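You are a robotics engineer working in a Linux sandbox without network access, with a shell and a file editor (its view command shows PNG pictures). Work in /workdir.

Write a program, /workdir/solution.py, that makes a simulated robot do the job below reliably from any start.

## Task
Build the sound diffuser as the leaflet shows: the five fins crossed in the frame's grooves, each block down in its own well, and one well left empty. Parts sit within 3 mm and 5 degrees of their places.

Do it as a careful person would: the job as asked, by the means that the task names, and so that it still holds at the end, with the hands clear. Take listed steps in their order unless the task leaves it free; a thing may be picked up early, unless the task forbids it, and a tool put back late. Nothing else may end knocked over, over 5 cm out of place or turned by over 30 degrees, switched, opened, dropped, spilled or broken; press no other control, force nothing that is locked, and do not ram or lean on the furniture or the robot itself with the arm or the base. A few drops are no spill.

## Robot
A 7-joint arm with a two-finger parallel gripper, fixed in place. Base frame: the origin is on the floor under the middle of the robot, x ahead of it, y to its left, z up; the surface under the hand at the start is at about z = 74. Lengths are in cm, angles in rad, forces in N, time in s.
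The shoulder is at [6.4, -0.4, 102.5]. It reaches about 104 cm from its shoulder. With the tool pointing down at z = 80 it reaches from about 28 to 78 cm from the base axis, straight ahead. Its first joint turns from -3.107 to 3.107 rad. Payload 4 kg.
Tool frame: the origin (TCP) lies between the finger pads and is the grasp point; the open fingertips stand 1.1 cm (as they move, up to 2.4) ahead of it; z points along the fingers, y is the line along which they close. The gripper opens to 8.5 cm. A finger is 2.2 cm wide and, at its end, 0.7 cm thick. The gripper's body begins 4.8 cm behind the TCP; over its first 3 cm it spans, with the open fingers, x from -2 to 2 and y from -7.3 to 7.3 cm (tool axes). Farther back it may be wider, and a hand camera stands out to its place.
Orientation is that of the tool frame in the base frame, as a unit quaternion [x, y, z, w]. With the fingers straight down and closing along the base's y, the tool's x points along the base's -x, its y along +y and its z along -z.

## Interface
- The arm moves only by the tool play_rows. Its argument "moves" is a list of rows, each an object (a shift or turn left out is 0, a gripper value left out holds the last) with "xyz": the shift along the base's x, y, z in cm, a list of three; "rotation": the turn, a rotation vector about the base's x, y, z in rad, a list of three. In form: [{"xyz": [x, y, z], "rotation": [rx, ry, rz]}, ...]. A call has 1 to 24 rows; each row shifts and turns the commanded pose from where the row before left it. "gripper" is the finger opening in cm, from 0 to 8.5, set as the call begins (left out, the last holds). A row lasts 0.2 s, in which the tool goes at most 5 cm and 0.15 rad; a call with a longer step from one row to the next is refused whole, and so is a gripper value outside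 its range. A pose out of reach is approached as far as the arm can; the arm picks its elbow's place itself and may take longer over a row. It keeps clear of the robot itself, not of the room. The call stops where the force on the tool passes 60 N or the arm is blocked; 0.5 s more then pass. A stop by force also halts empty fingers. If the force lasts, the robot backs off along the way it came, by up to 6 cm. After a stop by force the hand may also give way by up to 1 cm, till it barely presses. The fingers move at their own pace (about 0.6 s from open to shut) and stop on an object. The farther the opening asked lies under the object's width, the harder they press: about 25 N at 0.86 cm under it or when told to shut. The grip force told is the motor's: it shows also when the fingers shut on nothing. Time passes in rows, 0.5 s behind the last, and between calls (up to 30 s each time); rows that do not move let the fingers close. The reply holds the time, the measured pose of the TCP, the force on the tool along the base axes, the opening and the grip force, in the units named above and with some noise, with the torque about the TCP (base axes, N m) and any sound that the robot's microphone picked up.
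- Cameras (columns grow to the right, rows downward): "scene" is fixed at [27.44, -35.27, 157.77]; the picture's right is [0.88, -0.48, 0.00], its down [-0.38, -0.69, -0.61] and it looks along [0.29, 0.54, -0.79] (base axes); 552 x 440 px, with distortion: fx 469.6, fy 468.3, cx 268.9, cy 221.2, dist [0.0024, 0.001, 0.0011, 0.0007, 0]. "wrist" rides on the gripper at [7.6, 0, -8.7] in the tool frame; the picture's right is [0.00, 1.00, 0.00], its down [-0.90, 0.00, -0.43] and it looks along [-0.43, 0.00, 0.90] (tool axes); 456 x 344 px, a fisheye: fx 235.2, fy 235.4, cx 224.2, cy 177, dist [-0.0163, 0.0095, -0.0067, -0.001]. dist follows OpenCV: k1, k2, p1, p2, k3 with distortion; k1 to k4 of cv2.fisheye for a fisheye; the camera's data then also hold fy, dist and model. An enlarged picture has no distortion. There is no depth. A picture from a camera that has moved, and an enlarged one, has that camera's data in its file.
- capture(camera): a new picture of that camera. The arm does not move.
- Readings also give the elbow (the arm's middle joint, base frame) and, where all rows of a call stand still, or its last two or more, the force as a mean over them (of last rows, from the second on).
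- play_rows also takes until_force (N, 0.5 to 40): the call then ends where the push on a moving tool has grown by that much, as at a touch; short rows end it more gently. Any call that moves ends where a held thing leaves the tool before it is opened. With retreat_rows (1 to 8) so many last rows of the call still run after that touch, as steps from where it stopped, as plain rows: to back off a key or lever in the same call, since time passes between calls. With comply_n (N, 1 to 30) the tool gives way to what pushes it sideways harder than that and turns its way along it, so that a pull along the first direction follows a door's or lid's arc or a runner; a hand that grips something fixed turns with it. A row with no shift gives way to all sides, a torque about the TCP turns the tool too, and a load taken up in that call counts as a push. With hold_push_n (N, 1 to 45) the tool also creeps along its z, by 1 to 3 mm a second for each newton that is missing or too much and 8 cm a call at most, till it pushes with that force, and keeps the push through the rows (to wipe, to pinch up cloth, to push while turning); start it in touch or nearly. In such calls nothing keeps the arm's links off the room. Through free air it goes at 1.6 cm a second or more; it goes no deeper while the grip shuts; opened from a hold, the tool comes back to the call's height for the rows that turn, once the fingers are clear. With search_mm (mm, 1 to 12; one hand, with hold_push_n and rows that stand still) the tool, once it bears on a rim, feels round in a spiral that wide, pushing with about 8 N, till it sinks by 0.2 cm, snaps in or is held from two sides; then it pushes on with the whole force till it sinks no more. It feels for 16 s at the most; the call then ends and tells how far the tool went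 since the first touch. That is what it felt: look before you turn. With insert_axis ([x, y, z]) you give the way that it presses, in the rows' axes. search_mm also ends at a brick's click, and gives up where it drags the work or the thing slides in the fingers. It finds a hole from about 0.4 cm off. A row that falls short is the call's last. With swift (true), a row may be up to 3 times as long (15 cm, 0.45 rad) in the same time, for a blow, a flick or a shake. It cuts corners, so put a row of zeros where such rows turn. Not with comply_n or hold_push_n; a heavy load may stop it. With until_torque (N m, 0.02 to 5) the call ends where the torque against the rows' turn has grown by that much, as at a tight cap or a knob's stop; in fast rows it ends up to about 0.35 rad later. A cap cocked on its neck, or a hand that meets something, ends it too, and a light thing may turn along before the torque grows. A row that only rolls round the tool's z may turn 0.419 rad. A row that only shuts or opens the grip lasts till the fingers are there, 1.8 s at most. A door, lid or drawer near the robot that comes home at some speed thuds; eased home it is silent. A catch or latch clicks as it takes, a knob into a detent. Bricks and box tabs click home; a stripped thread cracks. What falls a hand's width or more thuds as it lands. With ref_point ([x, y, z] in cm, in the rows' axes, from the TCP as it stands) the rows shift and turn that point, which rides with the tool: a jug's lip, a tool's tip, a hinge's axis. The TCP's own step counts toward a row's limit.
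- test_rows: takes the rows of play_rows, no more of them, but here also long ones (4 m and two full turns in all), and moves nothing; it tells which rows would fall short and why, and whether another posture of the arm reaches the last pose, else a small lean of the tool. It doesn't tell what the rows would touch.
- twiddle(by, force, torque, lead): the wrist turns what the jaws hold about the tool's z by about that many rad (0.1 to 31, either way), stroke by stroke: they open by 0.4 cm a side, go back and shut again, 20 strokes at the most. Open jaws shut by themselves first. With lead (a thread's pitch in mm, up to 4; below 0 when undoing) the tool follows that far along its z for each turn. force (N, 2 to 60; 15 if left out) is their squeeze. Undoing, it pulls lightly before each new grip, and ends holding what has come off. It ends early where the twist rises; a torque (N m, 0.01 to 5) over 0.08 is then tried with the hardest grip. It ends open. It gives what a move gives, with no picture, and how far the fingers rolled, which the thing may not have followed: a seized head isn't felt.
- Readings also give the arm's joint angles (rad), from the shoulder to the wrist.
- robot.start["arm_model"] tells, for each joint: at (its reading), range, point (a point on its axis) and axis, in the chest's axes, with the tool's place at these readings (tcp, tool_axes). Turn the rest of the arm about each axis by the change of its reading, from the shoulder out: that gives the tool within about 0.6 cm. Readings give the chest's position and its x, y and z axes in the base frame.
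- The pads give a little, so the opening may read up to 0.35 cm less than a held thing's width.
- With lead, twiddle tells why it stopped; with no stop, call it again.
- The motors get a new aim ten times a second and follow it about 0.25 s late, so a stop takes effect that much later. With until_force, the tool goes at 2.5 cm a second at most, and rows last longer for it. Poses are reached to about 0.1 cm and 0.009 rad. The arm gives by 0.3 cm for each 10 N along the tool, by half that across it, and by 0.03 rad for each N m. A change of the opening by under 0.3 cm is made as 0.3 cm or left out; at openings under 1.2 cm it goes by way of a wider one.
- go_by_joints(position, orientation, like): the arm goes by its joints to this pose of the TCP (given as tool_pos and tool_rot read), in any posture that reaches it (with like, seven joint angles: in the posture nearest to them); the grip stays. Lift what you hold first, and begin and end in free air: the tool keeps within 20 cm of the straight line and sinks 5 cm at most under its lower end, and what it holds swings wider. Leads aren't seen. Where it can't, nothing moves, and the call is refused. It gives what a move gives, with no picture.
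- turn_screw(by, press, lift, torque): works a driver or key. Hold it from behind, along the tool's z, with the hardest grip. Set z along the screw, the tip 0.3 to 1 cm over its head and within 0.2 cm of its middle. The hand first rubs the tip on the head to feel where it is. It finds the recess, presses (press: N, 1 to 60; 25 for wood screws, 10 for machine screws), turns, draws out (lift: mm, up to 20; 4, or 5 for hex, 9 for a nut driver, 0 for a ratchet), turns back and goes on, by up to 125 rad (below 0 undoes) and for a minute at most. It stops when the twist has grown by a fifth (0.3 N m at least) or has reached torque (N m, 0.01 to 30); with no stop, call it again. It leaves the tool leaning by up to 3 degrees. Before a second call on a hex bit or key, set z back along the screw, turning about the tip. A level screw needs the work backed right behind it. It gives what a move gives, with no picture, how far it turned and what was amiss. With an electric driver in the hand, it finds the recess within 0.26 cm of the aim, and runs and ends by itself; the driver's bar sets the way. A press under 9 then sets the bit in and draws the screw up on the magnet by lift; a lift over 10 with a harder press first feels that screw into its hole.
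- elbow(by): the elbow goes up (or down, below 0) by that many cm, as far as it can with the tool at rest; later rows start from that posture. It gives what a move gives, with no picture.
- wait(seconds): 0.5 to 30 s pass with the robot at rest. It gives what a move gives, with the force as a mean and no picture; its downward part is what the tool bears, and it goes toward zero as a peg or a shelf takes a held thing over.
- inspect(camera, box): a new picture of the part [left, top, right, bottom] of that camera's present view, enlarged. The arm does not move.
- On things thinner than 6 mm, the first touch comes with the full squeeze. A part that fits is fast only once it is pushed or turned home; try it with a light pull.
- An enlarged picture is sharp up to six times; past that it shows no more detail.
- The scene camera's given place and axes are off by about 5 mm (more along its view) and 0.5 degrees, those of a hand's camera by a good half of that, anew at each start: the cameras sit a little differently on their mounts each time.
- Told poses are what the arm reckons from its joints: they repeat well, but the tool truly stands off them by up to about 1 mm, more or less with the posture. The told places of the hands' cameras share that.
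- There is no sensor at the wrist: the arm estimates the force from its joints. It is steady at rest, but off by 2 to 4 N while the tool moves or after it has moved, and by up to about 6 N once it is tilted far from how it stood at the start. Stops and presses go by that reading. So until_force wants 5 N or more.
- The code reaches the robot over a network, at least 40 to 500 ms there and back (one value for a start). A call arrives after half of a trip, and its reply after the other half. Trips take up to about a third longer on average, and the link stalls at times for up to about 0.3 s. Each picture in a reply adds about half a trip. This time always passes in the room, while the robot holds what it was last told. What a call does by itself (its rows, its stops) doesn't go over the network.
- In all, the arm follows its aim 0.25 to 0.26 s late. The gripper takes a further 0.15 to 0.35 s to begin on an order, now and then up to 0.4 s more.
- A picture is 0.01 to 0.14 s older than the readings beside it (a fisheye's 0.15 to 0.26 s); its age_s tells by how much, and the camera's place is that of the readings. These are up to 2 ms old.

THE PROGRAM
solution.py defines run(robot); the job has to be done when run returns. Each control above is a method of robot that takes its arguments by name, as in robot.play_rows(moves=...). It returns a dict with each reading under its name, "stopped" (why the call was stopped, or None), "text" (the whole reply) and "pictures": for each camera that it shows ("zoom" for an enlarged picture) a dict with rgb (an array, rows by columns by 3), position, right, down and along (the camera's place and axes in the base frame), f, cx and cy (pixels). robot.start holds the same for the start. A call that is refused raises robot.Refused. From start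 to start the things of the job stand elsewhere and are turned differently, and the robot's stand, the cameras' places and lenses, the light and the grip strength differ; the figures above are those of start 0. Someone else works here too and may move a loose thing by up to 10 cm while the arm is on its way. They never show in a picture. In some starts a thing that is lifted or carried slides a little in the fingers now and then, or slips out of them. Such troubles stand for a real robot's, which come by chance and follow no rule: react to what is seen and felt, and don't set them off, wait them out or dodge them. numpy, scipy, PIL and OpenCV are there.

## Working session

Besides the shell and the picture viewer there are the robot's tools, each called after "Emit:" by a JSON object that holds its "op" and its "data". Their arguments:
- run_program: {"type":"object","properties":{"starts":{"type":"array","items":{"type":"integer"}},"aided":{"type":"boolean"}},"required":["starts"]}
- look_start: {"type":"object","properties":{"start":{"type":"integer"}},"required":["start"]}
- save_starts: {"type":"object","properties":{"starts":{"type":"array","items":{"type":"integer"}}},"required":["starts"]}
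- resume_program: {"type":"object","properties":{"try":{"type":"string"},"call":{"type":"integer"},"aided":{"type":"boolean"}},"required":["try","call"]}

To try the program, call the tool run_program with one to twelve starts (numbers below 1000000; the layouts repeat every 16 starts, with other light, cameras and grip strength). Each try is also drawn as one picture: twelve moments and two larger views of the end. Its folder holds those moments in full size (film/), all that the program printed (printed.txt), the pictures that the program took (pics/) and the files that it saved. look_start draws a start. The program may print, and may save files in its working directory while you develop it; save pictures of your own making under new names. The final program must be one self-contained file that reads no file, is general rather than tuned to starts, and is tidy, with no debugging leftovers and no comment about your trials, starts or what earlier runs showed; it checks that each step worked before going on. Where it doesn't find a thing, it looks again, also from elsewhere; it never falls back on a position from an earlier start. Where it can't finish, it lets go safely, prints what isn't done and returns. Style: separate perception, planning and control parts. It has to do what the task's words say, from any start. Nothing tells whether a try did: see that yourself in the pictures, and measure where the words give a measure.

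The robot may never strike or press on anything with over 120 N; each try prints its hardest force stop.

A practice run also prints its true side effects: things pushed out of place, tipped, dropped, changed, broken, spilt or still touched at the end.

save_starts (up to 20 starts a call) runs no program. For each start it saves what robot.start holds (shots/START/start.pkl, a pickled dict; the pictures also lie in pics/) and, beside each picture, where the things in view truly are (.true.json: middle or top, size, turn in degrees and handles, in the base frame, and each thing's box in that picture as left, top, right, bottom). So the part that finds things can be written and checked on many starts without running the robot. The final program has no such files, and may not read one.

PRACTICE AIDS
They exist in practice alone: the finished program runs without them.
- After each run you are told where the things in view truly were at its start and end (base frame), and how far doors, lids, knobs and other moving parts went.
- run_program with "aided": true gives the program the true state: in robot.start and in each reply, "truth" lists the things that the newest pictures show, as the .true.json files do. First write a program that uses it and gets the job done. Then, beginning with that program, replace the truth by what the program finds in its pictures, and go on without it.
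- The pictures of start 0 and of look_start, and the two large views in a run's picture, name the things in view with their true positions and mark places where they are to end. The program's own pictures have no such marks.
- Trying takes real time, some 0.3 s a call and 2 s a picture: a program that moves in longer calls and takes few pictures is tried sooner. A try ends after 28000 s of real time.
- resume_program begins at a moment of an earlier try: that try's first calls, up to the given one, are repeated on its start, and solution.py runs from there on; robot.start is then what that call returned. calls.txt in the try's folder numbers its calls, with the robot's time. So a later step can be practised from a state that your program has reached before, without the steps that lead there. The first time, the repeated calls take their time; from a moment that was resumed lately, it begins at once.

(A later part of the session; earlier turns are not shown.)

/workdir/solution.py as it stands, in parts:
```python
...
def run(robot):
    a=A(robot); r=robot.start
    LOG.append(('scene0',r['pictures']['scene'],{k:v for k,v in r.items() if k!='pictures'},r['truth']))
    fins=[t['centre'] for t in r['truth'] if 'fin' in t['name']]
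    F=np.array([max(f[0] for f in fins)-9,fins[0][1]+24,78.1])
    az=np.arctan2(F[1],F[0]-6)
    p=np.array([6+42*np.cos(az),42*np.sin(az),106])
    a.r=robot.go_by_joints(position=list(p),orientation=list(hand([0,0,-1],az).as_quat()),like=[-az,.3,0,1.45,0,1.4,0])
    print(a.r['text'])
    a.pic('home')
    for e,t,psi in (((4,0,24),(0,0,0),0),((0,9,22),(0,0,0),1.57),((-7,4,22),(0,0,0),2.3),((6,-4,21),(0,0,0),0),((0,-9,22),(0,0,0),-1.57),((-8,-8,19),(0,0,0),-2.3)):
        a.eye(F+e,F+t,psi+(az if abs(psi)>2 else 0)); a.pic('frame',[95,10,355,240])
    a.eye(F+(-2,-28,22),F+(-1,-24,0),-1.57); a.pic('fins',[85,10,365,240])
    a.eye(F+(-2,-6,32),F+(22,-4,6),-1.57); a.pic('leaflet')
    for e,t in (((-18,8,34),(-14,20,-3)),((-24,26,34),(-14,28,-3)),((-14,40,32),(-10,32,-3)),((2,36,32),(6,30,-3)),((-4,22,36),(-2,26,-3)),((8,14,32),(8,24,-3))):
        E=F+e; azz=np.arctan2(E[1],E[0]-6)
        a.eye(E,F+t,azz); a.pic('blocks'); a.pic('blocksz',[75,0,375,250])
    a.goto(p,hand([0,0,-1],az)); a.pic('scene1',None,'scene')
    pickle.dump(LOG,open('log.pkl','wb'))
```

```bash
cd /workdir; d=$(ls -d runs/* | tail -1); cat $d/printed.txt; python3 -c "
import pickle,cv2,numpy as np
L=pickle.load(open('$d/log.pkl','rb'))
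ims=[cv2.resize(p['rgb'][...,::-1],(400,400)) for t,p,r,tr in L if t in('blocksz','leaflet','fins')]
cv2.imwrite('pics/a.png',np.vstack([np.hstack(ims[i:i+4]) for i in (0,4)]))
"
```

```text
clock: 8.1
tool_pos: [46.69, 10.45, 106.0]
tool_rot: [0.992, 0.125, 0.0, -0.002]
contact_force: [-0.4, 2.0, 0.0]
torque: [-0.28, -0.04, 0.06]
opening: 8.51
grasp_force: 0.0
joint angles: [0.042, 0.284, -0.276, 1.491, 0.075, 1.377, -0.072]
elbow: [17.61, -0.1, 142.89]
chest position: [0.01, 0.0, 102.48]
chest axes: [[1.0, 0.0, 0.0], [0.0, 1.0, 0.0], [0.0, 0.0, 1.0]]
goto [55.8 14.  94.8] [-0.043 -0.02  -0.038] [0.154, 0.702, -0.192, 1.189, 0.08, 1.424, -0.326] None
goto [60.7 12.7 94.9] [-0.004 -0.052  0.025] [0.232, 0.822, -0.41, 1.058, 0.62, 1.546, 0.927] None
goto [62.2 12.5 94.5] [0.022 0.06  0.06 ] [-0.017, 0.653, -0.648, 1.475, 0.798, 1.059, 1.676] None
goto [57.  11.4 92.9] [ 0.076  0.063 -0.025] [-0.019, 0.806, -0.251, 1.098, -0.045, 1.492, -0.173] None
goto [60.7 15.3 94.9] [-0.054 -0.038 -0.025] [0.086, 0.661, 0.044, 1.309, -0.452, 1.192, -1.447] None
goto [58.6 15.2 93.3] [ 0.014 -0.002  0.068] [0.133, 0.436, 0.049, 1.845, -0.716, 0.546, -1.578] None
goto [59.1 -5.  92.9] [-0.002 -0.052 -0.057] [-0.127, 0.614, 0.134, 1.405, -0.297, 1.14, -1.213] None
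goto [ 64.4  16.1 104.1] [0.05  0.033 0.018] [0.695, 0.323, 0.44, 1.791, 0.08, 0.328, -1.958] None
goto [ 37.2  21.1 102. ] [ 0.02  -0.067  0.058] [-0.559, 0.113, -1.019, 1.944, -0.175, 0.909, 0.182] None
goto [ 34.5  34.5 102.2] [ 0.019  0.045 -0.033] [0.335, 0.353, -0.913, 1.698, 0.56, 1.127, -0.499] None
goto [ 43.   46.1 102.5] [ 0.018 -0.008  0.012] [0.808, 0.92, -0.712, 0.646, 0.738, 1.862, -0.258] None
goto [ 58.   43.5 101.8] [-3.162  0.47   0.175] [0.82, 1.15, -0.585, 0.035, 0.798, 2.012, 0.016] None
goto [ 51.   32.5 104.7] [-0.056  0.034 -0.003] [0.173, 0.667, -0.881, 1.133, 0.48, 1.436, -0.328] None
goto [ 61.8  27.4 100.9] [ 0.049 -0.02  -0.083] [-0.009, 0.86, -0.89, 0.942, 0.412, 1.398, -0.23] None
goto [ 46.7  10.4 106. ] [-0.058 -0.014  0.09 ] [-0.367, 0.394, -0.909, 1.477, 0.314, 1.421, -0.304] None
```

View /workdir/pics/a.png

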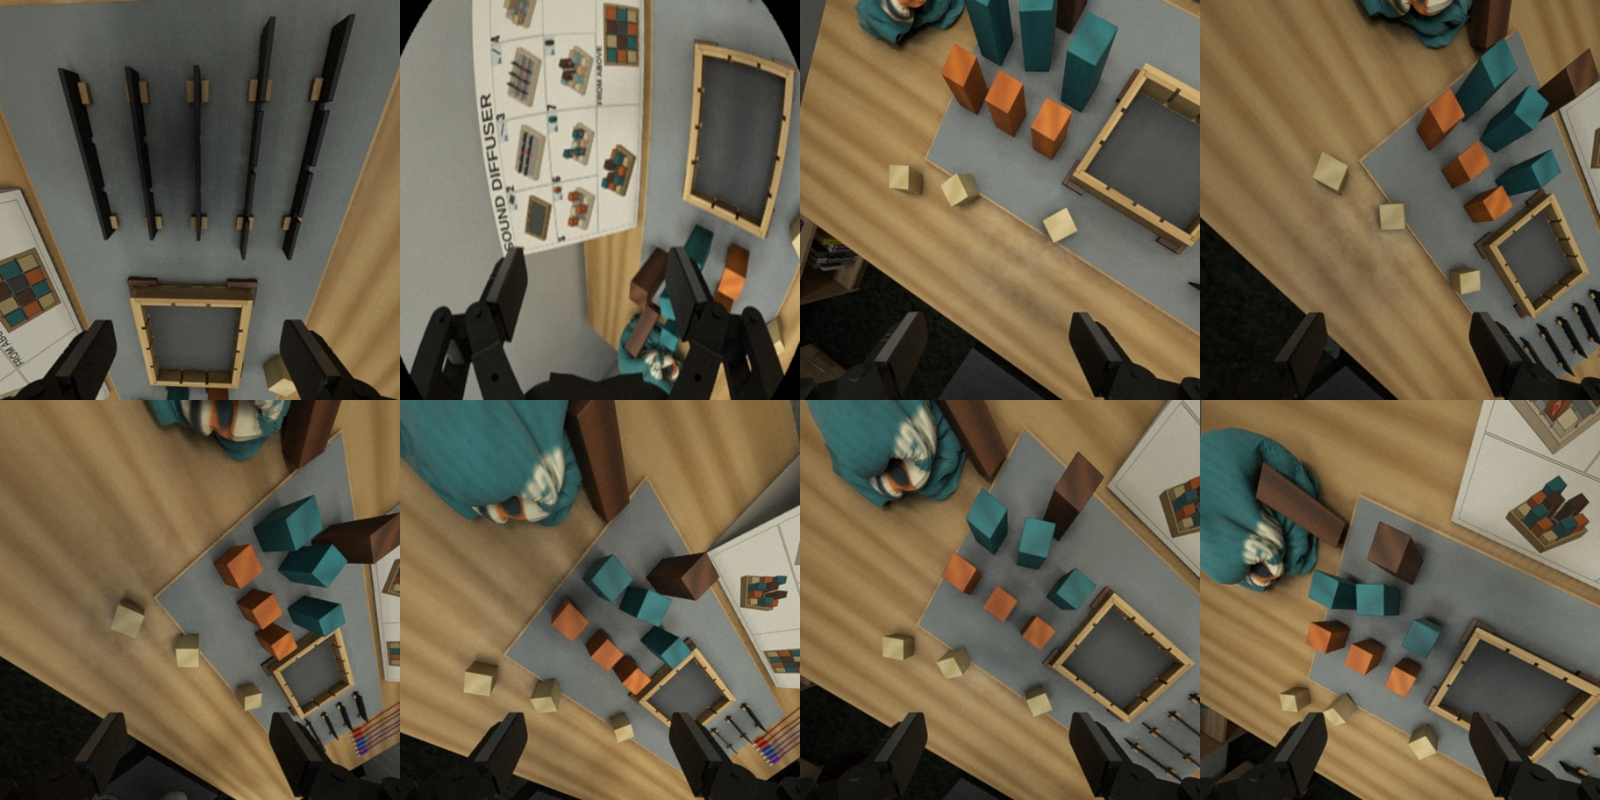

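```bash
cd /workdir; sed -i "s/^        print('goto'.*//; s/^    print(a.r\['text'\])//; s/; a.pic('blocksz',\[75,0,375,250\])//" solution.py; sed -i "s/a.eye(F+(-2,-6,32),F+(22,-4,6),-1.57); a.pic('leaflet')/a.eye(F+(0,-14,30),F+(16,-8,0),-1.57); a.pic('leaflet')/" solution.py; tail -12 solution.py
```

```text
    a.r=robot.go_by_joints(position=list(p),orientation=list(hand([0,0,-1],az).as_quat()),like=[-az,.3,0,1.45,0,1.4,0])

    a.pic('home')
    for e,t,psi in (((4,0,24),(0,0,0),0),((0,9,22),(0,0,0),1.57),((-7,4,22),(0,0,0),2.3),((6,-4,21),(0,0,0),0),((0,-9,22),(0,0,0),-1.57),((-8,-8,19),(0,0,0),-2.3)):
        a.eye(F+e,F+t,psi+(az if abs(psi)>2 else 0)); a.pic('frame',[95,10,355,240])
    a.eye(F+(-2,-28,22),F+(-1,-24,0),-1.57); a.pic('fins',[85,10,365,240])
    a.eye(F+(0,-14,30),F+(16,-8,0),-1.57); a.pic('leaflet')
    for e,t in (((-18,8,34),(-14,20,-3)),((-24,26,34),(-14,28,-3)),((-14,40,32),(-10,32,-3)),((2,36,32),(6,30,-3)),((-4,22,36),(-2,26,-3)),((8,14,32),(8,24,-3))):
        E=F+e; azz=np.arctan2(E[1],E[0]-6)
        a.eye(E,F+t,azz); a.pic('blocks')
    a.goto(p,hand([0,0,-1],az)); a.pic('scene1',None,'scene')
    pickle.dump(LOG,open('log.pkl','wb'))
```

Emit:
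{"op": "run_program", "data": {"starts": [3,4,8,9,11,13,22,1], "aided": true}}

```text
start 3: the program ran to its end; ended at 57 s after 32 calls; force stops 0; side effects: none; picture: runs/006_start3/film.png
truly, at the start (base frame, cm): long fin middle [49.7, -25.0, 76.2], turned -90.0 degrees; long fin middle [54.7, -25.0, 76.2], turned -90.0 degrees; short fin middle [59.7, -25.0, 76.2], turned -90.0 degrees; short fin middle [64.7, -25.0, 76.2], turned -90.0 degrees; short fin middle [69.7, -25.0, 76.2], turned -90.0 degrees; cream block middle [35.7, 38.1, 76.3], turned 166.0 degrees; cream block middle [35.6, 15.4, 76.3], turned -79.0 degrees; cream block middle [41.2, 14.6, 75.9], turned 98.0 degrees; orange block middle [51.9, 40.1, 77.3], turned -160.0 degrees; orange block middle [56.3, 22.5, 78.2], turned -90.0 degrees; orange block middle [58.8, 15.1, 78.2], turned 118.0 degrees; teal block middle [63.9, 30.0, 79.2], turned -90.0 degrees; teal block middle [63.9, 22.5, 79.2], turned -90.0 degrees; teal block middle [66.5, 15.2, 79.2], turned -7.0 degrees; brown block middle [69.7, 31.2, 80.2], turned 102.0 degrees; brown block middle [69.6, 22.7, 80.2], turned -171.0 degrees
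truly, at the end (base frame, cm): long fin middle [49.7, -25.0, 76.2], turned -90.0 degrees; long fin middle [54.7, -25.0, 76.2], turned -90.0 degrees; short fin middle [59.7, -25.0, 76.2], turned -90.0 degrees; short fin middle [64.7, -25.0, 76.2], turned -90.0 degrees; short fin middle [69.7, -25.0, 76.2], turned -90.0 degrees; cream block middle [35.7, 38.1, 76.3], turned 166.0 degrees; cream block middle [35.6, 15.4, 76.3], turned -79.0 degrees; cream block middle [41.2, 14.6, 75.9], turned 98.0 degrees; orange block middle [51.9, 40.1, 77.3], turned -160.0 degrees; orange block middle [56.3, 22.5, 78.2], turned -90.0 degrees; orange block middle [58.8, 15.1, 78.2], turned 118.0 degrees; teal block middle [63.9, 30.0, 79.2], turned -90.0 degrees; teal block middle [63.9, 22.5, 79.2], turned -90.0 degrees; teal block middle [66.5, 15.2, 79.2], turned -7.0 degrees; brown block middle [69.7, 31.2, 80.2], turned 102.0 degrees; brown block middle [69.6, 22.7, 80.2], turned -171.0 degrees

start 4: the program ran to its end; ended at 50 s after 32 calls; force stops 0; side effects: none; picture: runs/006_start4/film.png
truly, at the start (base frame, cm): long fin middle [49.7, -10.0, 76.2], turned -90.0 degrees; long fin middle [54.7, -10.0, 76.2], turned -90.0 degrees; short fin middle [59.7, -10.0, 76.2], turned -90.0 degrees; short fin middle [64.7, -10.0, 76.2], turned -90.0 degrees; short fin middle [69.7, -10.0, 76.2], turned -90.0 degrees; cream block middle [43.2, 50.8, 76.8], turned 172.0 degrees; cream block middle [44.6, 38.3, 77.2], turned 47.0 degrees; cream block middle [41.9, 25.1, 76.8], turned -157.0 degrees; orange block middle [51.5, 55.5, 77.3], turned 66.0 degrees; orange block middle [55.4, 41.2, 78.2], turned 94.0 degrees; orange block middle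 [57.0, 33.5, 78.2], turned -175.0 degrees; teal block middle [65.0, 44.6, 79.2], turned 100.0 degrees; teal block middle [63.9, 37.5, 79.2], turned -90.0 degrees; teal block middle [63.9, 30.0, 79.2], turned -90.0 degrees; brown block middle [77.2, 43.6, 80.2], turned -116.0 degrees; brown block middle [71.5, 37.5, 80.2], turned -90.0 degrees
truly, at the end (base frame, cm): long fin middle [49.7, -10.0, 76.2], turned -90.0 degrees; long fin middle [54.7, -10.0, 76.2], turned -90.0 degrees; short fin middle [59.7, -10.0, 76.2], turned -90.0 degrees; short fin middle [64.7, -10.0, 76.2], turned -90.0 degrees; short fin middle [69.7, -10.0, 76.2], turned -90.0 degrees; cream block middle [43.2, 50.8, 76.8], turned 172.0 degrees; cream block middle [44.6, 38.3, 77.2], turned 47.0 degrees; cream block middle [41.9, 25.1, 76.8], turned -157.0 degrees; orange block middle [51.5, 55.5, 77.3], turned 66.0 degrees; orange block middle [55.4, 41.2, 78.2], turned 94.0 degrees; orange block middle [57.0, 33.5, 78.2], turned -175.0 degrees; teal block middle [65.0, 44.6, 79.2], turned 100.0 degrees; teal block middle [63.9, 37.5, 79.2], turned -90.0 degrees; teal block middle [63.9, 30.0, 79.2], turned -90.0 degrees; brown block middle [77.2, 43.6, 80.2], turned -116.0 degrees; brown block middle [71.5, 37.5, 80.2], turned -90.0 degrees

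start 8: the program ran to its end; ended at 50 s after 32 calls; force stops 0; side effects: none; picture: runs/006_start8/film.png
truly, at the start (base frame, cm): long fin middle [54.7, -25.0, 76.2], turned -90.0 degrees; long fin middle [59.7, -25.0, 76.2], turned -90.0 degrees; short fin middle [64.7, -25.0, 76.2], turned -90.0 degrees; short fin middle [69.7, -25.0, 76.2], turned -90.0 degrees; short fin middle [74.7, -25.0, 76.2], turned -90.0 degrees; cream block middle [49.9, 29.7, 77.2], turned 119.0 degrees; cream block middle [55.1, 21.4, 77.2], turned -9.0 degrees; cream block middle [46.9, 14.0, 76.8], turned 10.0 degrees; orange block middle [58.0, 32.2, 78.2], turned 91.0 degrees; orange block middle [61.3, 22.5, 78.2], turned -90.0 degrees; orange block middle [61.3, 15.0, 78.2], turned -90.0 degrees; teal block middle [68.9, 30.0, 79.2], turned -90.0 degrees; teal block middle [68.9, 22.5, 79.2], turned -90.0 degrees; teal block middle [68.9, 15.0, 79.2], turned -90.0 degrees; brown block middle [89.3, 34.7, 75.9], turned -179.0 degrees; brown block middle [74.1, 27.2, 80.2], turned 90.0 degrees
truly, at the end (base frame, cm): long fin middle [54.7, -25.0, 76.2], turned -90.0 degrees; long fin middle [59.7, -25.0, 76.2], turned -90.0 degrees; short fin middle [64.7, -25.0, 76.2], turned -90.0 degrees; short fin middle [69.7, -25.0, 76.2], turned -90.0 degrees; short fin middle [74.7, -25.0, 76.2], turned -90.0 degrees; cream block middle [49.9, 29.7, 77.2], turned 119.0 degrees; cream block middle [55.1, 21.4, 77.2], turned -9.0 degrees; cream block middle [46.9, 14.0, 76.8], turned 10.0 degrees; orange block middle [58.0, 32.2, 78.2], turned 91.0 degrees; orange block middle [61.3, 22.5, 78.2], turned -90.0 degrees; orange block middle [61.3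, 15.0, 78.2], turned -90.0 degrees; teal block middle [68.9, 30.0, 79.2], turned -90.0 degrees; teal block middle [68.9, 22.5, 79.2], turned -90.0 degrees; teal block middle [68.9, 15.0, 79.2], turned -90.0 degrees; brown block middle [89.3, 34.7, 75.9], turned -179.0 degrees; brown block middle [74.1, 27.2, 80.2], turned 90.0 degrees

start 9: the program ran to its end; ended at 52 s after 32 calls; force stops 0; side effects: none; picture: runs/006_start9/film.png
truly, at the start (base frame, cm): long fin middle [49.7, -50.0, 76.2], turned -90.0 degrees; long fin middle [54.7, -50.0, 76.2], turned -90.0 degrees; short fin middle [59.7, -50.0, 76.2], turned -90.0 degrees; short fin middle [64.7, -50.0, 76.2], turned -90.0 degrees; short fin middle [69.7, -50.0, 76.2], turned -90.0 degrees; cream block middle [44.6, 7.3, 77.2], turned 36.0 degrees; cream block middle [49.3, -6.3, 77.2], turned 127.0 degrees; cream block middle [40.6, -8.4, 76.3], turned -180.0 degrees; orange block middle [56.3, 5.0, 78.2], turned -90.0 degrees; orange block middle [56.3, -2.5, 78.2], turned -90.0 degrees; orange block middle [56.3, -10.0, 78.2], turned -90.0 degrees; teal block middle [62.5, 4.2, 79.2], turned -162.0 degrees; teal block middle [63.9, -2.5, 79.2], turned -90.0 degrees; teal block middle [65.3, -11.6, 79.2], turned -118.0 degrees; brown block middle [80.0, 13.1, 76.4], turned 147.0 degrees; brown block middle [69.5, 0.0, 80.2], turned -179.0 degrees
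truly, at the end (base frame, cm): long fin middle [49.7, -50.0, 76.2], turned -90.0 degrees; long fin middle [54.7, -50.0, 76.2], turned -90.0 degrees; short fin middle [59.7, -50.0, 76.2], turned -90.0 degrees; short fin middle [64.7, -50.0, 76.2], turned -90.0 degrees; short fin middle [69.7, -50.0, 76.2], turned -90.0 degrees; cream block middle [44.6, 7.3, 77.2], turned 36.0 degrees; cream block middle [49.3, -6.3, 77.2], turned 127.0 degrees; cream block middle [40.6, -8.4, 76.3], turned -180.0 degrees; orange block middle [56.3, 5.0, 78.2], turned -90.0 degrees; orange block middle [56.3, -2.5, 78.2], turned -90.0 degrees; orange block middle [56.3, -10.0, 78.2], turned -90.0 degrees; teal block middle [62.5, 4.2, 79.2], turned -162.0 degrees; teal block middle [63.9, -2.5, 79.2], turned -90.0 degrees; teal block middle [65.3, -11.6, 79.2], turned -118.0 degrees; brown block middle [80.0, 13.1, 76.4], turned 147.0 degrees; brown block middle [69.5, 0.0, 80.2], turned -179.0 degrees

start 11: the program ran to its end; ended at 63 s after 32 calls; force stops 0; side effects: none; picture: runs/006_start11/film.png
truly, at the start (base frame, cm): long fin middle [49.7, -20.0, 76.2], turned -90.0 degrees; long fin middle [54.7, -20.0, 76.2], turned -90.0 degrees; short fin middle [59.7, -20.0, 76.2], turned -90.0 degrees; short fin middle [64.7, -20.0, 76.2], turned -90.0 degrees; short fin middle [69.7, -20.0, 76.2], turned -90.0 degrees; cream block middle [42.5, 46.1, 76.3], turned 152.0 degrees; cream block middle [30.2, 25.9, 76.3], turned -3.0 degrees; cream block middle [35.3, 13.8, 76.3], turned 74.0 degrees; orange block middle [53.0, 43.0, 75.9], turned -97.0 degrees; orange block middle [52.2, 28.6, 78.2], turned -68.0 degrees; orange block middle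 [56.3, 20.0, 78.2], turned -90.0 degrees; teal block middle [63.6, 37.9, 79.2], turned 65.0 degrees; teal block middle [63.9, 27.5, 79.2], turned -90.0 degrees; teal block middle [63.9, 20.0, 79.2], turned -90.0 degrees; brown block middle [73.9, 35.1, 80.2], turned -143.0 degrees; brown block middle [73.9, 28.0, 80.2], turned -116.0 degrees
truly, at the end (base frame, cm): long fin middle [49.7, -20.0, 76.2], turned -90.0 degrees; long fin middle [54.7, -20.0, 76.2], turned -90.0 degrees; short fin middle [59.7, -20.0, 76.2], turned -90.0 degrees; short fin middle [64.7, -20.0, 76.2], turned -90.0 degrees; short fin middle [69.7, -20.0, 76.2], turned -90.0 degrees; cream block middle [42.5, 46.1, 76.3], turned 152.0 degrees; cream block middle [30.2, 25.9, 76.3], turned -3.0 degrees; cream block middle [35.3, 13.8, 76.3], turned 74.0 degrees; orange block middle [53.0, 43.0, 75.9], turned -97.0 degrees; orange block middle [52.2, 28.6, 78.2], turned -68.0 degrees; orange block middle [56.3, 20.0, 78.2], turned -90.0 degrees; teal block middle [63.6, 37.9, 79.2], turned 65.0 degrees; teal block middle [63.9, 27.5, 79.2], turned -90.0 degrees; teal block middle [63.9, 20.0, 79.2], turned -90.0 degrees; brown block middle [73.9, 35.1, 80.2], turned -143.0 degrees; brown block middle [73.9, 28.0, 80.2], turned -116.0 degrees

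start 13: the program ran to its end; ended at 52 s after 32 calls; force stops 0; side effects: none; picture: runs/006_start13/film.png
truly, at the start (base frame, cm): long fin middle [49.7, -10.0, 76.2], turned -90.0 degrees; long fin middle [54.7, -10.0, 76.2], turned -90.0 degrees; short fin middle [59.7, -10.0, 76.2], turned -90.0 degrees; short fin middle [64.7, -10.0, 76.2], turned -90.0 degrees; short fin middle [69.7, -10.0, 76.2], turned -90.0 degrees; cream block middle [36.0, 43.7, 76.3], turned -140.0 degrees; cream block middle [45.1, 37.6, 77.2], turned 85.0 degrees; cream block middle [48.5, 19.7, 77.2], turned -28.0 degrees; orange block middle [56.3, 45.0, 78.2], turned -90.0 degrees; orange block middle [51.6, 36.7, 78.2], turned -85.0 degrees; orange block middle [58.3, 30.9, 78.2], turned -118.0 degrees; teal block middle [63.9, 45.0, 79.2], turned -90.0 degrees; teal block middle [63.9, 37.5, 79.2], turned -90.0 degrees; teal block middle [65.7, 31.1, 79.2], turned -55.0 degrees; brown block middle [76.9, 44.9, 80.2], turned -135.0 degrees; brown block middle [71.5, 37.5, 80.2], turned -90.0 degrees
truly, at the end (base frame, cm): long fin middle [49.7, -10.0, 76.2], turned -90.0 degrees; long fin middle [54.7, -10.0, 76.2], turned -90.0 degrees; short fin middle [59.7, -10.0, 76.2], turned -90.0 degrees; short fin middle [64.7, -10.0, 76.2], turned -90.0 degrees; short fin middle [69.7, -10.0, 76.2], turned -90.0 degrees; cream block middle [36.0, 43.7, 76.3], turned -140.0 degrees; cream block middle [45.1, 37.6, 77.2], turned 85.0 degrees; cream block middle [48.5, 19.7, 77.2], turned -28.0 degrees; orange block middle [56.3, 45.0, 78.2], turned -90.0 degrees; orange block middle [51.6, 36.7, 78.2], turned -85.0 degrees; orange block middle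 [58.3, 30.9, 78.2], turned -118.0 degrees; teal block middle [63.9, 45.0, 79.2], turned -90.0 degrees; teal block middle [63.9, 37.5, 79.2], turned -90.0 degrees; teal block middle [65.7, 31.1, 79.2], turned -55.0 degrees; brown block middle [76.9, 44.9, 80.2], turned -135.0 degrees; brown block middle [71.5, 37.5, 80.2], turned -90.0 degrees

start 22: the program ran to its end; ended at 47 s after 32 calls; force stops 0; side effects: none; picture: runs/006_start22/film.png
truly, at the start (base frame, cm): long fin middle [49.7, -10.0, 76.2], turned -90.0 degrees; long fin middle [54.7, -10.0, 76.2], turned -90.0 degrees; short fin middle [59.7, -10.0, 76.2], turned -90.0 degrees; short fin middle [64.7, -10.0, 76.2], turned -90.0 degrees; short fin middle [69.7, -10.0, 76.2], turned -90.0 degrees; cream block middle [52.3, 56.5, 76.3], turned 159.0 degrees; cream block middle [39.7, 40.3, 75.9], turned 84.0 degrees; cream block middle [45.2, 27.1, 77.2], turned -62.0 degrees; orange block middle [56.3, 45.0, 78.2], turned -90.0 degrees; orange block middle [55.2, 37.1, 78.2], turned 85.0 degrees; orange block middle [57.8, 29.0, 78.2], turned 60.0 degrees; teal block middle [63.9, 45.0, 79.2], turned -90.0 degrees; teal block middle [63.9, 37.5, 79.2], turned -90.0 degrees; teal block middle [64.7, 31.0, 79.2], turned -37.0 degrees; brown block middle [73.2, 47.8, 80.2], turned 100.0 degrees; brown block middle [71.5, 37.5, 80.2], turned -90.0 degrees
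truly, at the end (base frame, cm): long fin middle [49.7, -10.0, 76.2], turned -90.0 degrees; long fin middle [54.7, -10.0, 76.2], turned -90.0 degrees; short fin middle [59.7, -10.0, 76.2], turned -90.0 degrees; short fin middle [64.7, -10.0, 76.2], turned -90.0 degrees; short fin middle [69.7, -10.0, 76.2], turned -90.0 degrees; cream block middle [52.3, 56.5, 76.3], turned 159.0 degrees; cream block middle [39.7, 40.3, 75.9], turned 84.0 degrees; cream block middle [45.2, 27.1, 77.2], turned -62.0 degrees; orange block middle [56.3, 45.0, 78.2], turned -90.0 degrees; orange block middle [55.2, 37.1, 78.2], turned 85.0 degrees; orange block middle [57.8, 29.0, 78.2], turned 60.0 degrees; teal block middle [63.9, 45.0, 79.2], turned -90.0 degrees; teal block middle [63.9, 37.5, 79.2], turned -90.0 degrees; teal block middle [64.7, 31.0, 79.2], turned -37.0 degrees; brown block middle [73.2, 47.8, 80.2], turned 100.0 degrees; brown block middle [71.5, 37.5, 80.2], turned -90.0 degrees

start 1: the program ran to its end; ended at 51 s after 32 calls; force stops 0; side effects: none; picture: runs/006_start1/film.png
truly, at the start (base frame, cm): long fin middle [49.7, -10.0, 76.2], turned -90.0 degrees; long fin middle [54.7, -10.0, 76.2], turned -90.0 degrees; short fin middle [59.7, -10.0, 76.2], turned -90.0 degrees; short fin middle [64.7, -10.0, 76.2], turned -90.0 degrees; short fin middle [69.7, -10.0, 76.2], turned -90.0 degrees; cream block middle [39.3, 48.7, 76.3], turned -59.0 degrees; cream block middle [48.7, 37.5, 77.2], turned -90.0 degrees; cream block middle [44.5, 28.8, 77.2], turned 129.0 degrees; orange block middle [53.9, 43.8, 78.2], turned -57.0 degrees; orange block middle [56.3, 37.5, 78.2], turned -90.0 degrees; orange block middle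 [56.3, 30.0, 78.2], turned -90.0 degrees; teal block middle [63.9, 45.0, 79.2], turned -90.0 degrees; teal block middle [65.5, 37.2, 79.2], turned -63.0 degrees; teal block middle [66.1, 28.3, 79.2], turned 16.0 degrees; brown block middle [74.3, 44.7, 80.2], turned 44.0 degrees; brown block middle [71.5, 37.5, 80.2], turned -90.0 degrees
truly, at the end (base frame, cm): long fin middle [49.7, -10.0, 76.2], turned -90.0 degrees; long fin middle [54.7, -10.0, 76.2], turned -90.0 degrees; short fin middle [59.7, -10.0, 76.2], turned -90.0 degrees; short fin middle [64.7, -10.0, 76.2], turned -90.0 degrees; short fin middle [69.7, -10.0, 76.2], turned -90.0 degrees; cream block middle [39.3, 48.7, 76.3], turned -59.0 degrees; cream block middle [48.7, 37.5, 77.2], turned -90.0 degrees; cream block middle [44.5, 28.8, 77.2], turned 129.0 degrees; orange block middle [53.9, 43.8, 78.2], turned -57.0 degrees; orange block middle [56.3, 37.5, 78.2], turned -90.0 degrees; orange block middle [56.3, 30.0, 78.2], turned -90.0 degrees; teal block middle [63.9, 45.0, 79.2], turned -90.0 degrees; teal block middle [65.5, 37.2, 79.2], turned -63.0 degrees; teal block middle [66.1, 28.3, 79.2], turned 16.0 degrees; brown block middle [74.3, 44.7, 80.2], turned 44.0 degrees; brown block middle [71.5, 37.5, 80.2], turned -90.0 degrees
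```

```bash
ls /workdir/runs
```

```text
002_start1
003_start0
004_start0
005_start10
006_start1
006_start11
006_start13
006_start22
006_start3
006_start4
006_start8
006_start9
```

```bash
mkdir -p /workdir/src; cd /workdir/src; cat > p0_head.py <<'E'
"""Builds the sound diffuser: five fins crossed in the frame, then eleven blocks in their wells.

Parts of this file: geometry, models of the kit and the hand, perception, planning, control, the job.
Lengths are in cm, angles in rad, forces in N. A pose is a 4 x 4 matrix.
"""
import itertools
from dataclasses import dataclass, field
from functools import lru_cache

import cv2
import numpy as np
from scipy import ndimage
from scipy.optimize import least_squares
from scipy.spatial import cKDTree
from scipy.spatial.transform import Rotation


class Trouble(Exception):
    """A step did not work out."""


E
cat > p1_geometry.py <<'E'
# ======================================================================================================
# Geometry
# ======================================================================================================

X, Y, Z = np.eye(3)


def unit(v):
    v = np.asarray(v, float)
    return v / np.maximum(np.linalg.norm(v, axis=-1, keepdims=True), 1e-12)


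def wrap(angle):
    return (angle + np.pi) % (2 * np.pi) - np.pi


def turn(vector):
    return cv2.Rodrigues(np.asarray(vector, float))[0]


def turn_vector(rotation):
    return Rotation.from_matrix(rotation).as_rotvec()


def pose(position=(0, 0, 0), rotation=None):
    result = np.eye(4)
    result[:3, 3] = position
    if rotation is not None:
        result[:3, :3] = rotation
    return result


def inverse(a):
    return pose(-a[:3, :3].T @ a[:3, 3], a[:3, :3].T)


def carry(a, points):
    return np.asarray(points, float) @ a[:3, :3].T + a[:3, 3]


def shifted(a, by):
    return pose(a[:3, 3] + by, a[:3, :3])


def nudge(six):
    """The pose made of a shift and a rotation vector."""
    return pose(six[:3], turn(six[3:6]))


def apart(a, b):
    """Distance and angle between two poses."""
    return np.linalg.norm(a[:3, 3] - b[:3, 3]), np.linalg.norm(turn_vector(a[:3, :3] @ b[:3, :3].T))


def heading(direction):
    return np.arctan2(direction[1], direction[0])


def lean(direction):
    """Angle between a line and the vertical."""
    return np.arccos(min(1.0, abs(direction[2])))


def swing(start, end):
    """Rotation vector of the shortest turn from one direction to another."""
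    axis = np.cross(start, end)
    return unit(axis) * np.arctan2(np.linalg.norm(axis), np.dot(start, end))


def lattice(*axes):
    return np.stack(np.meshgrid(*axes, indexing="ij"), -1)


@dataclass
class Box:
    pose: np.ndarray
    half: np.ndarray

    @staticmethod
    def between(low, high):
        low, high = np.minimum(low, high), np.maximum(low, high)
        return Box(pose((low + high) / 2), (high - low) / 2)

    @property
    def centre(self):
        return self.pose[:3, 3]

    def moved(self, by):
        return Box(by @ self.pose, self.half)

    def grown(self, margin):
        return Box(self.pose, self.half + margin)

    def corners(self):
        return carry(self.pose, np.array(list(itertools.product((-1, 1), repeat=3))) * self.half)

    def skin(self, spacing):
        """Points all over the surface."""
        grid = lattice(*[np.linspace(-h, h, int(np.ceil(2 * h / spacing)) + 1) for h in self.half]).reshape(-1, 3)
        return carry(self.pose, grid[np.isclose(np.abs(grid), self.half).any(1)])

    def distance(self, points):
        """Distance of points from the box, below zero inside it."""
        over = np.abs((points - self.centre) @ self.pose[:3, :3]) - self.half
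        return np.linalg.norm(np.maximum(over, 0), axis=-1) + np.minimum(over.max(-1), 0)

    def hides(self, eye, points):
        """Whether the box lies between the eye and each point."""
        start = (eye - self.centre) @ self.pose[:3, :3]
        way = (points - eye) @ self.pose[:3, :3]
        way = np.where(np.abs(way) < 1e-9, 1e-9, way)
        one, other = (-self.half - start) / way, (self.half - start) / way
        enter, leave = np.minimum(one, other).max(-1), np.maximum(one, other).min(-1)
        return (enter < leave) & (enter < 1) & (leave > 0)


E
cat > p2_models.py <<'E'
# ======================================================================================================
# Models of the kit and the hand
# ======================================================================================================

TABLE_HEIGHT = 74.0             # roughly; the frame's rim gives the exact height
BOARD_THICKNESS = 0.9
RIM_HEIGHT = 3.2                # of the frame, over the board
DEPTH = 2.6                     # of the wells, and the height of a fin
PITCH, WELL, GROOVE, GROOVE_DEPTH, WALL = 4.45, 4.05, 0.55, 0.5, 0.7
FIN_THICKNESS = 0.4
ROWS, COLUMNS = 3, 4            # along the frame's x and y
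INSIDE = np.array([ROWS * PITCH - FIN_THICKNESS, COLUMNS * PITCH - FIN_THICKNESS]) / 2
OUTSIDE = INSIDE + GROOVE_DEPTH + WALL
BLOCK_WIDTH = 3.9
BLOCK_LENGTH = {"cream": 4.6, "orange": 6.6, "teal": 8.6, "brown": 10.6}    # in the leaflet's order
FIN_LENGTH = {"long": 18.1, "short": 13.65}
STOCK = {"long": 2, "short": 3, "cream": 3, "orange": 3, "teal": 3, "brown": 2}
ROUNDING = 0.06                 # radius of the wooden parts' edges


def middles(count):
    """Places of so many things in a centred row, one pitch apart."""
    return (np.arange(count) - (count - 1) / 2) * PITCH


class Shape:
    """A solid made of boxes, with points along its outer edges and the normals of the faces that meet there."""

    def __init__(self, boxes, colour, spacing, rounding=ROUNDING, keep=None):
        self.boxes, self.colour, self.rounding = boxes, colour, rounding
        corners = np.concatenate([box.corners() for box in boxes])
        self.hull = Box.between(corners.min(0), corners.max(0))
        rows = [row for box in boxes for row in self._edge_points(box, spacing)]
        point, along, one, other, span = (np.array(column) for column in zip(*rows))
        outer = np.ones(len(point), bool) if keep is None else keep(point, along)
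        for box in boxes:
            for side in (one - other, other - one):
                outer &= box.distance(point + 0.02 * side) > 0
        self.point, self.along, self.one, self.other, self.span = (
            column[outer] for column in (point, along, one, other, span))

    @staticmethod
    def _edge_points(box, spacing):
        for axis, first, second in itertools.product(range(3), (-1, 1), (-1, 1)):
            along, one, other = np.roll(np.eye(3), -axis, 0) * [[1], [first], [second]]
            length = 2 * box.half[axis] - 0.24
            count = max(1, round(length / spacing))
            for share in (np.arange(count) + 0.5) / count - 0.5:
                yield box.centre + (one + other) * box.half + along * share * length, along, one, other, length / count


def frame_shape():
    """The frame. Its origin is in the middle at the height of the rim; its y runs along the long side."""
    boxes = []
    for axis, count in ((0, COLUMNS), (1, ROWS)):
        order = [axis, 1 - axis, 2]
        inside, outside, width = INSIDE[axis], OUTSIDE[axis], OUTSIDE[1 - axis]
        ends = [-width + WALL, *np.add.outer(middles(count - 1), [-GROOVE / 2, GROOVE / 2]).ravel(), width - WALL]
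        for side in (-1, 1):
            spans = [([side * (outside - WALL), -width, -RIM_HEIGHT], [side * outside, width, 0])]
            spans += [([side * inside, a, -RIM_HEIGHT], [side * (outside - WALL), b, 0])
                      for a, b in zip(ends[::2], ends[1::2])]
            boxes += [Box.between(np.array(low)[order], np.array(high)[order]) for low, high in spans]
    return Shape(boxes, "wood", 0.6, keep=lambda point, along: point[:, 2] > -1.8)


def fin_shape(kind):
    """A fin, with its x along its length and its z up as it sits in the frame."""
    length, half = FIN_LENGTH[kind] / 2, FIN_THICKNESS / 2
    notches, side = (middles(COLUMNS - 1), 1) if kind == "long" else (middles(ROWS - 1), -1)
    ends = [-length, *np.add.outer(notches, [-GROOVE / 2, GROOVE / 2]).ravel(), length]
    boxes = [Box.between([-length, -half, 0], [length, half, -side * DEPTH / 2])]
    boxes += [Box.between([a, -half, 0], [b, half, side * DEPTH / 2]) for a, b in zip(ends[::2], ends[1::2])]
    return Shape(boxes, "black", 0.45, rounding=0.04)


def block_shape(colour):
    """A block, with its z along its length."""
    return Shape([Box(pose(), np.array([BLOCK_WIDTH, BLOCK_WIDTH, BLOCK_LENGTH[colour]]) / 2)], colour, 0.55)


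FRAME = frame_shape()
SHAPES = {**{kind: fin_shape(kind) for kind in FIN_LENGTH}, **{kind: block_shape(kind) for kind in BLOCK_LENGTH}}

FULL_OPENING = 8.5
CAMERA_ON_HAND = pose([7.62, 0, -8.69], np.array([[0, 1, 0], [-0.9028, 0, -0.43], [-0.43, 0, 0.9028]]).T)


def fingertip(opening):
    """How far the fingertips stand ahead of the TCP; they swing forward on their links as they close."""
    return np.sqrt(5.75 ** 2 - (3.7 - (FULL_OPENING - opening) / 2) ** 2) - 3.3


def link(start, end, width, thickness):
    """A box from one (y, z) point of the tool frame to another."""
    start, end = np.array([0, *start]), np.array([0, *end])
    along = unit(end - start)
    return Box(pose((start + end) / 2, np.column_stack([X, np.cross(along, X), along])),
               np.array([width, thickness, np.linalg.norm(end - start)]) / 2)


@lru_cache(None)
def finger_boxes(opening):
    """The pads and their links in the tool frame."""
    gap, tip, boxes = opening / 2, fingertip(opening), []
    elbow = (5.5 + 0.7 * np.sqrt(opening / FULL_OPENING), -6.35 - 2.4 * opening / FULL_OPENING)
    for side in (-1, 1):
        flip = np.array([side, 1])
        boxes += [Box.between([-1.1, side * gap, tip - 3.8], [1.1, side * (gap + 0.75), tip]),
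                  link(flip * (gap + 0.75, tip - 1.7), flip * (gap + 2.5, tip - 4.9), 2.0, 1.0),
                  Box.between([-1.95, side * (gap + 0.1), tip - 5.3], [1.95, side * (gap + 1.5), tip - 3.8]),
                  link(flip * (gap + 0.77, tip - 4.45), flip * (1.32, -7.75), 3.9, 1.3),
                  link(flip * (gap + 2.57, tip - 4.6), flip * elbow, 2.8, 1.2),
                  link(flip * (3.0, -8.35), flip * elbow, 2.8, 1.4)]
    return boxes


PALM = Box.between([-3.0, -4.2, -9], [3.0, 4.2, -6.3])


E
cat > p3_edges.py <<'E'
# ======================================================================================================
# Perception: pictures, and the fitting of a shape's edges to them
# ======================================================================================================

class View:
    """A picture with its camera, and the parts of the hand that hide things in it."""

    def __init__(self, picture, mount=None, opening=None):
        self.rgb = np.asarray(picture["rgb"], np.float32)
        axes = np.column_stack([picture["right"], picture["down"], picture["along"]])
        told = pose(picture["position"], Rotation.from_matrix(axes).as_matrix())
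        self.camera = told if mount is None else told @ mount
        self.eye = self.camera[:3, 3]
        self.focal = np.array([picture["f"], picture.get("fy", picture["f"])])
        self.middle = np.array([picture["cx"], picture["cy"]])
        self.fisheye = picture.get("model") == "fisheye"
        self.distortion = picture.get("dist")
        self.size = np.array(self.rgb.shape[1::-1])
        self.tool = None if opening is None else told @ inverse(CAMERA_ON_HAND)
        self.hand = [] if opening is None else [box.grown(0.3).moved(self.tool)
                                                for box in [PALM, *finger_boxes(round(opening, 1))]]
        self.likeness = {}

    def project(self, points):
        local = (points - self.eye) @ self.camera[:3, :3]
        flat = local[..., :2] / np.maximum(local[..., 2:], 1e-3)
        square = (flat ** 2).sum(-1, keepdims=True)
        if self.fisheye:
            radius = np.sqrt(square) + 1e-9
            angle = np.arctan(radius)
            flat = flat * angle * np.polyval([*self.distortion[::-1], 1], angle ** 2) / radius
        elif self.distortion is not None:
            k1, k2, p1, p2, k3 = self.distortion
            flat = (flat * np.polyval([k3, k2, k1, 1], square) + np.array([p2, p1]) * square
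                    + 2 * flat * (flat @ [p2, p1])[..., None])
        return np.clip(flat * self.focal + self.middle, -9999, 9999)

    def within(self, pixels, border=3):
        inside = ((pixels >= border) & (pixels <= self.size - 1 - border)).all(-1)
        if self.fisheye:
            inside &= np.linalg.norm((pixels - self.middle) / self.focal, axis=-1) < 0.97
        return inside

    def sees(self, points, blockers=()):
        seen = self.within(self.project(points))
        for box in [*self.hand, *blockers]:
            seen[seen] = ~box.hides(self.eye, points[seen])
        return seen

    def read(self, layer, points):
        """Values of a picture-sized array where the points appear."""
        pixels = self.project(points).astype(np.float32)
        count = pixels.size // 2
        padded = np.resize(pixels, (count // 1024 + 1, 1024, 2))
        values = cv2.remap(layer, padded, None, cv2.INTER_LINEAR, borderMode=cv2.BORDER_REPLICATE)
        return values.reshape(-1, *layer.shape[2:])[:count].reshape(*pixels.shape[:-1], *layer.shape[2:])


class EdgeSearch:
    """Short search lines across the edges of a shape, laid where one view should show them."""

    STEPS = 20
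    CONTRAST = np.array([[0.33, 0.34, 0.33], [1.0, -1.0, 0.0], [0.5, 0.5, -1.0]]).T

    def __init__(self, view, shape, place, reach, blockers):
        self.view = view
        eye = carry(inverse(place), view.eye)
        ray = unit(shape.point - eye)
        first, second = -(shape.one * ray).sum(1), -(shape.other * ray).sum(1)
        outline = np.minimum(first, second) < 0.08
        corner = unit(shape.one + shape.other)
        across = unit(np.cross(shape.along, ray))
        across *= np.where((across * corner).sum(1) < 0, -1, 1)[:, None]
        point = shape.point + shape.rounding * (np.where(outline[:, None], across, corner) - shape.one - shape.other)
        seen = (np.maximum(first, second) > 0.1) & (np.abs((shape.along * ray).sum(1)) < 0.96)
        for box in shape.boxes:
            seen[seen] = ~box.hides(eye, (shape.point + 0.03 * corner)[seen])
        seen[seen] = view.sees(carry(place, point[seen]), blockers)
        self.point, self.outline = point[seen], outline[seen]
        self.count = len(self.point)
        if self.count:
            axes = place[:3, :3].T
            self.start, self.along, self.across = carry(place, self.point), shape.along[seen] @ axes, across[seen] @ axes
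            self._scan(shape.span[seen], shape.colour, reach)

    def _scan(self, span, colour, reach):
        view = self.view
        self.pixel = 0.01 / np.linalg.norm(view.project(self.start + 0.01 * self.across) - view.project(self.start), axis=1)
        self.step = np.maximum(reach / self.STEPS, 0.4 * self.pixel)
        self.offsets = np.arange(-self.STEPS, self.STEPS + 1) * self.step[:, None]
        line = self.start[:, None] + self.offsets[..., None] * self.across[:, None]
        sideways = np.linspace(-0.4, 0.4, 5)[:, None, None] * span[:, None] * self.along
        profile = view.read(view.rgb, line + sideways[:, :, None]).mean(0)
        slope = ndimage.gaussian_filter1d(profile, 1.3, axis=1, order=1, mode="nearest")
        level = ndimage.gaussian_filter1d(profile.mean(2), 8, axis=1, mode="nearest")
        self.slope = np.linalg.norm(slope @ self.CONTRAST, axis=2)
        contrast = self.slope * np.maximum(3.3, 2.5 * self.pixel / self.step)[:, None] / (level + 25)
        self.strength = contrast / (contrast + 0.12)
        if colour in view.likeness:
            inward = np.maximum(2.0 * self.pixel, 0.1)[:, None, None] * self.across[:, None]
            inner, outer = (view.read(view.likeness[colour], line + side * inward) for side in (-1, 1))
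            match = np.where(self.outline[:, None], inner * (1 - 0.4 * outer), np.minimum(inner, outer))
            self.strength *= 0.1 + 0.9 * match
        peak = (self.slope >= np.roll(self.slope, 1, 1)) & (self.slope > np.roll(self.slope, -1, 1))
        peak[:, [0, -1]] = False
        self.strength *= peak

    def match(self, place, tolerance):
        """Picks on each line the edge that suits this pose best."""
        self.tolerance = np.maximum(tolerance, 0.8 * self.pixel)
        expected = ((carry(place, self.point) - self.start) * self.across).sum(1)
        miss = (self.offsets - expected[:, None]) / self.tolerance[:, None]
        merit = self.strength * np.exp(-0.5 * miss ** 2)
        rows, best = np.arange(self.count), np.clip(merit.argmax(1), 1, 2 * self.STEPS - 1)
        before, at, after = (self.slope[rows, best + shift] for shift in (-1, 0, 1))
        fraction = np.clip(0.5 * (after - before) / np.maximum(2 * at - before - after, 1e-6), -0.5, 0.5)
        self.found = self.start + (self.offsets[rows, best] + fraction * self.step)[:, None] * self.across
        self.normal = unit(np.cross(self.along, self.found - self.view.eye))
        self.merit = merit[rows, best]

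    def residuals(self, place):
        gaps = ((carry(place, self.point) - self.found) * self.normal).sum(1)
        return gaps * np.sqrt(self.merit) / self.tolerance


@dataclass
class Fit:
    pose: np.ndarray
    score: float                # how well the visible edges were found, 0 to 1
    count: int                  # of visible edge points
    values: np.ndarray = None


def fit_edges(shape, views, place, spread, reach, blockers=(), finest=0.03):
    """Finds the values for which place(values, view number) lays the shape's edges on those in the views.

    spread is how far each value is expected to lie from zero; reach is how far off the edges may be at first.
    """
    spread, values = np.asarray(spread, float), np.zeros(len(spread))
    tolerance, searches = reach / 2, {}
    while True:
        searches = {n: EdgeSearch(view, shape, place(values, n), 2.5 * tolerance, blockers) for n, view in enumerate(views)}
        searches = {n: search for n, search in searches.items() if search.count}
        if not searches:
            return Fit(place(values, 0), 0.0, 0, values)

        def residuals(trial):
            return np.concatenate([search.residuals(place(trial, n)) for n, search in searches.items()] + [trial / spread])

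        for narrowing in (1.0, 0.8, 0.6):
            for n, search in searches.items():
                search.match(place(values, n), max(finest, tolerance * narrowing))
            now = residuals(values)
            slopes = np.column_stack([(residuals(values + 1e-5 * axis) - now) / 1e-5 for axis in np.eye(len(values))])
            values = values - np.linalg.solve(slopes.T @ slopes, slopes.T @ now)
        if tolerance <= 1.5 * finest:
            break
        tolerance = max(finest, 0.45 * tolerance)
    for n, search in searches.items():
        search.match(place(values, n), 1.5 * finest)
    merit = np.concatenate([search.merit for search in searches.values()])
    return Fit(place(values, 0), merit.mean(), len(merit), values)


def fit_pose(shape, views, guess, spread, reach, blockers=(), about=None, finest=0.03):
    """Refines a pose; spread gives its three shifts and three turns in the frame about (else in its own)."""
    about = guess if about is None else about
    rest = inverse(about) @ guess
    return fit_edges(shape, views, lambda values, n: about @ nudge(values) @ rest, spread, reach, blockers, finest)


def calibrate_mount(views, frame):
    """From several views of the frame: how the wrist camera truly sits on its mount, and the frame's pose."""
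    def place(values, n):
        camera = views[n].camera
        true = shifted(frame @ nudge(values[6:12]), values[12 + 3 * n:15 + 3 * n])
        return camera @ inverse(nudge(values[:6])) @ inverse(camera) @ true

    spread = [0.3] * 3 + [0.006] * 3 + [1.0] * 3 + [1e-4, 1e-4, 0.05] + [0.012] * (3 * len(views))
    fit = fit_edges(FRAME, views, place, spread, 1.0)
    return nudge(fit.values[:6]), frame @ nudge(fit.values[6:12]), fit.score


E
cd ../dev; cat > lib.py <<'E'
import glob,pickle,os,time
_src=''.join(open(f).read() for f in sorted(glob.glob('/workdir/src/p*.py')))
open('/workdir/dev/_all.py','w').write(_src)
exec(compile(_src,'/workdir/dev/_all.py','exec'))
np.set_printoptions(precision=3,suppress=True,linewidth=200)
def draw(view,shape,T,im=None,scale=2,col=(0,255,0),blockers=()):
    if im is None: im=cv2.resize(view.rgb[...,::-1].astype(np.uint8),None,fx=scale,fy=scale,interpolation=cv2.INTER_CUBIC)
    s=EdgeSearch(view,shape,T,0.1,blockers)
    if s.count:
        s.match(T,0.045)
        for p,m in zip(view.project(s.start),s.merit):
            q=(p+.5)*scale-.5
            cv2.circle(im,(int(q[0]*16),int(q[1]*16)),16,col if m>.25 else (0,0,255),-1,cv2.LINE_AA,4)
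    return im
def wire(view,box,im,scale=2,col=(255,0,255)):
    c=box.corners()
    for i in range(8):
        for j in (1,2,4):
            if not i&j:
                p=((view.project(np.linspace(c[i],c[i|j],6))+.5)*scale-.5)
                cv2.polylines(im,[(p*16).astype(np.int32)],False,col,1,cv2.LINE_AA,4)
    return im
def big(view,scale=2): return cv2.resize(view.rgb[...,::-1].astype(np.uint8),None,fx=scale,fy=scale,interpolation=cv2.INTER_CUBIC)
def sheet(ims,cols,name='a'):
    h=max(i.shape[0] for i in ims); w=max(i.shape[1] for i in ims)
    out=np.zeros((h*((len(ims)+cols-1)//cols),w*cols,3),np.uint8)
    for k,i in enumerate(ims): out[k//cols*h:k//cols*h+i.shape[0],k%cols*w:k%cols*w+i.shape[1]]=i if i.ndim==3 else i[...,None]
    cv2.imwrite(f'/workdir/pics/{name}.png',out)
SURVEYS=sorted(glob.glob('/workdir/runs/00[56]_*/log.pkl'))
def load(f):
    L=pickle.load(open(f,'rb'))
    fins=[t['centre'] for t in L[0][3] if 'fin' in t['name']]
    return L,pose([max(f[0] for f in fins)-9,fins[0][1]+24,78.1])
E
cat > t1.py <<'E'
from lib import *
for f in SURVEYS:
    L,F=load(f)
    V=[View(p,None,8.5) for t,p,r,tr in L if t=='frame']
    t=time.time(); M,F2,s=calibrate_mount(V,F)
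    print(f.split('/')[-2],M[:3,3],turn_vector(M[:3,:3]),F2[:3,3]-F[:3,3],turn_vector(F2[:3,:3]),round(s,2),round(time.time()-t,1))
    V=[View(p,M,8.5) for t,p,r,tr in L if t=='frame']
    fits=[fit_pose(FRAME,[v],F2,[.2,.2,.2,.01,.01,.01],.3) for v in V]
    if f==SURVEYS[0] or f==SURVEYS[3]:
        for x in fits: print('   ',x.values[:3],x.values[3:]*1000,round(x.score,2))
sheet([draw(v,FRAME,x.pose)[150:,:] for v,x in zip(V[:4:2],fits[:4:2])],2)
E
python3 t1.py
```

```text
005_start10 [-0.013  0.262  0.201] [ 0.004  0.002 -0.   ] [0.12  0.047 0.161] [ 0.    -0.     0.003] 0.77 0.5
    [-0.006  0.015 -0.021] [-0.814 -0.987 -0.027] 0.78
    [ 0.003 -0.01  -0.019] [ 0.872 -1.02   0.013] 0.77
    [ 0.003  0.027 -0.022] [ 0.532 -2.02  -0.296] 0.75
    [-0.013 -0.001  0.014] [-0.829  0.44   0.677] 0.79
    [-0.004 -0.016  0.002] [ 0.132 -0.79  -0.588] 0.76
    [ 0.009 -0.013  0.03 ] [-0.108 -2.59  -0.241] 0.75
006_start1 [ 0.042  0.195 -0.023] [-0.001  0.004  0.007] [0.055 0.045 0.167] [-0. -0.  0.] 0.79 0.5
006_start11 [-0.203  0.189 -0.047] [-0.    -0.002 -0.002] [-0.033  0.056  0.18 ] [ 0.    -0.    -0.001] 0.68 0.4
006_start13 [-0.148  0.025  0.127] [-0.001  0.001  0.009] [ 0.028 -0.088  0.06 ] [-0.    -0.    -0.006] 0.78 0.4
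    [-0.012  0.007 -0.037] [-1.153 -0.869  0.158] 0.8
    [-0.006 -0.005  0.03 ] [-0.828 -0.976 -0.723] 0.78
    [0.004 0.022 0.004] [-2.173 -0.188 -0.565] 0.76
    [0.012 0.006 0.006] [-1.484  1.265  0.483] 0.79
    [-0.009  0.007  0.001] [-3.126 -0.517 -0.245] 0.77
    [ 0.005 -0.015 -0.003] [-1.625 -1.003  0.082] 0.77
006_start22 [0.009 0.33  0.384] [-0.002  0.003  0.001] [-0.006 -0.041  0.292] [-0. -0. -0.] 0.73 0.4
006_start3 [-0.103 -0.043  0.049] [-0.001 -0.004 -0.001] [-0.041 -0.009  0.311] [-0.     0.     0.002] 0.77 0.4
006_start4 [0.151 0.087 0.052] [-0.007 -0.006 -0.001] [ 0.072 -0.036  0.045] [-0.    -0.    -0.005] 0.7 0.4
006_start8 [-0.12   0.278 -0.435] [-0.002 -0.006  0.002] [-0.005  0.078  0.211] [-0.    -0.     0.001] 0.74 0.5
006_start9 [ 0.067 -0.098  0.057] [-0.002  0.001 -0.001] [-0.026 -0.047  0.085] [ 0.     0.    -0.002] 0.77 0.5
```

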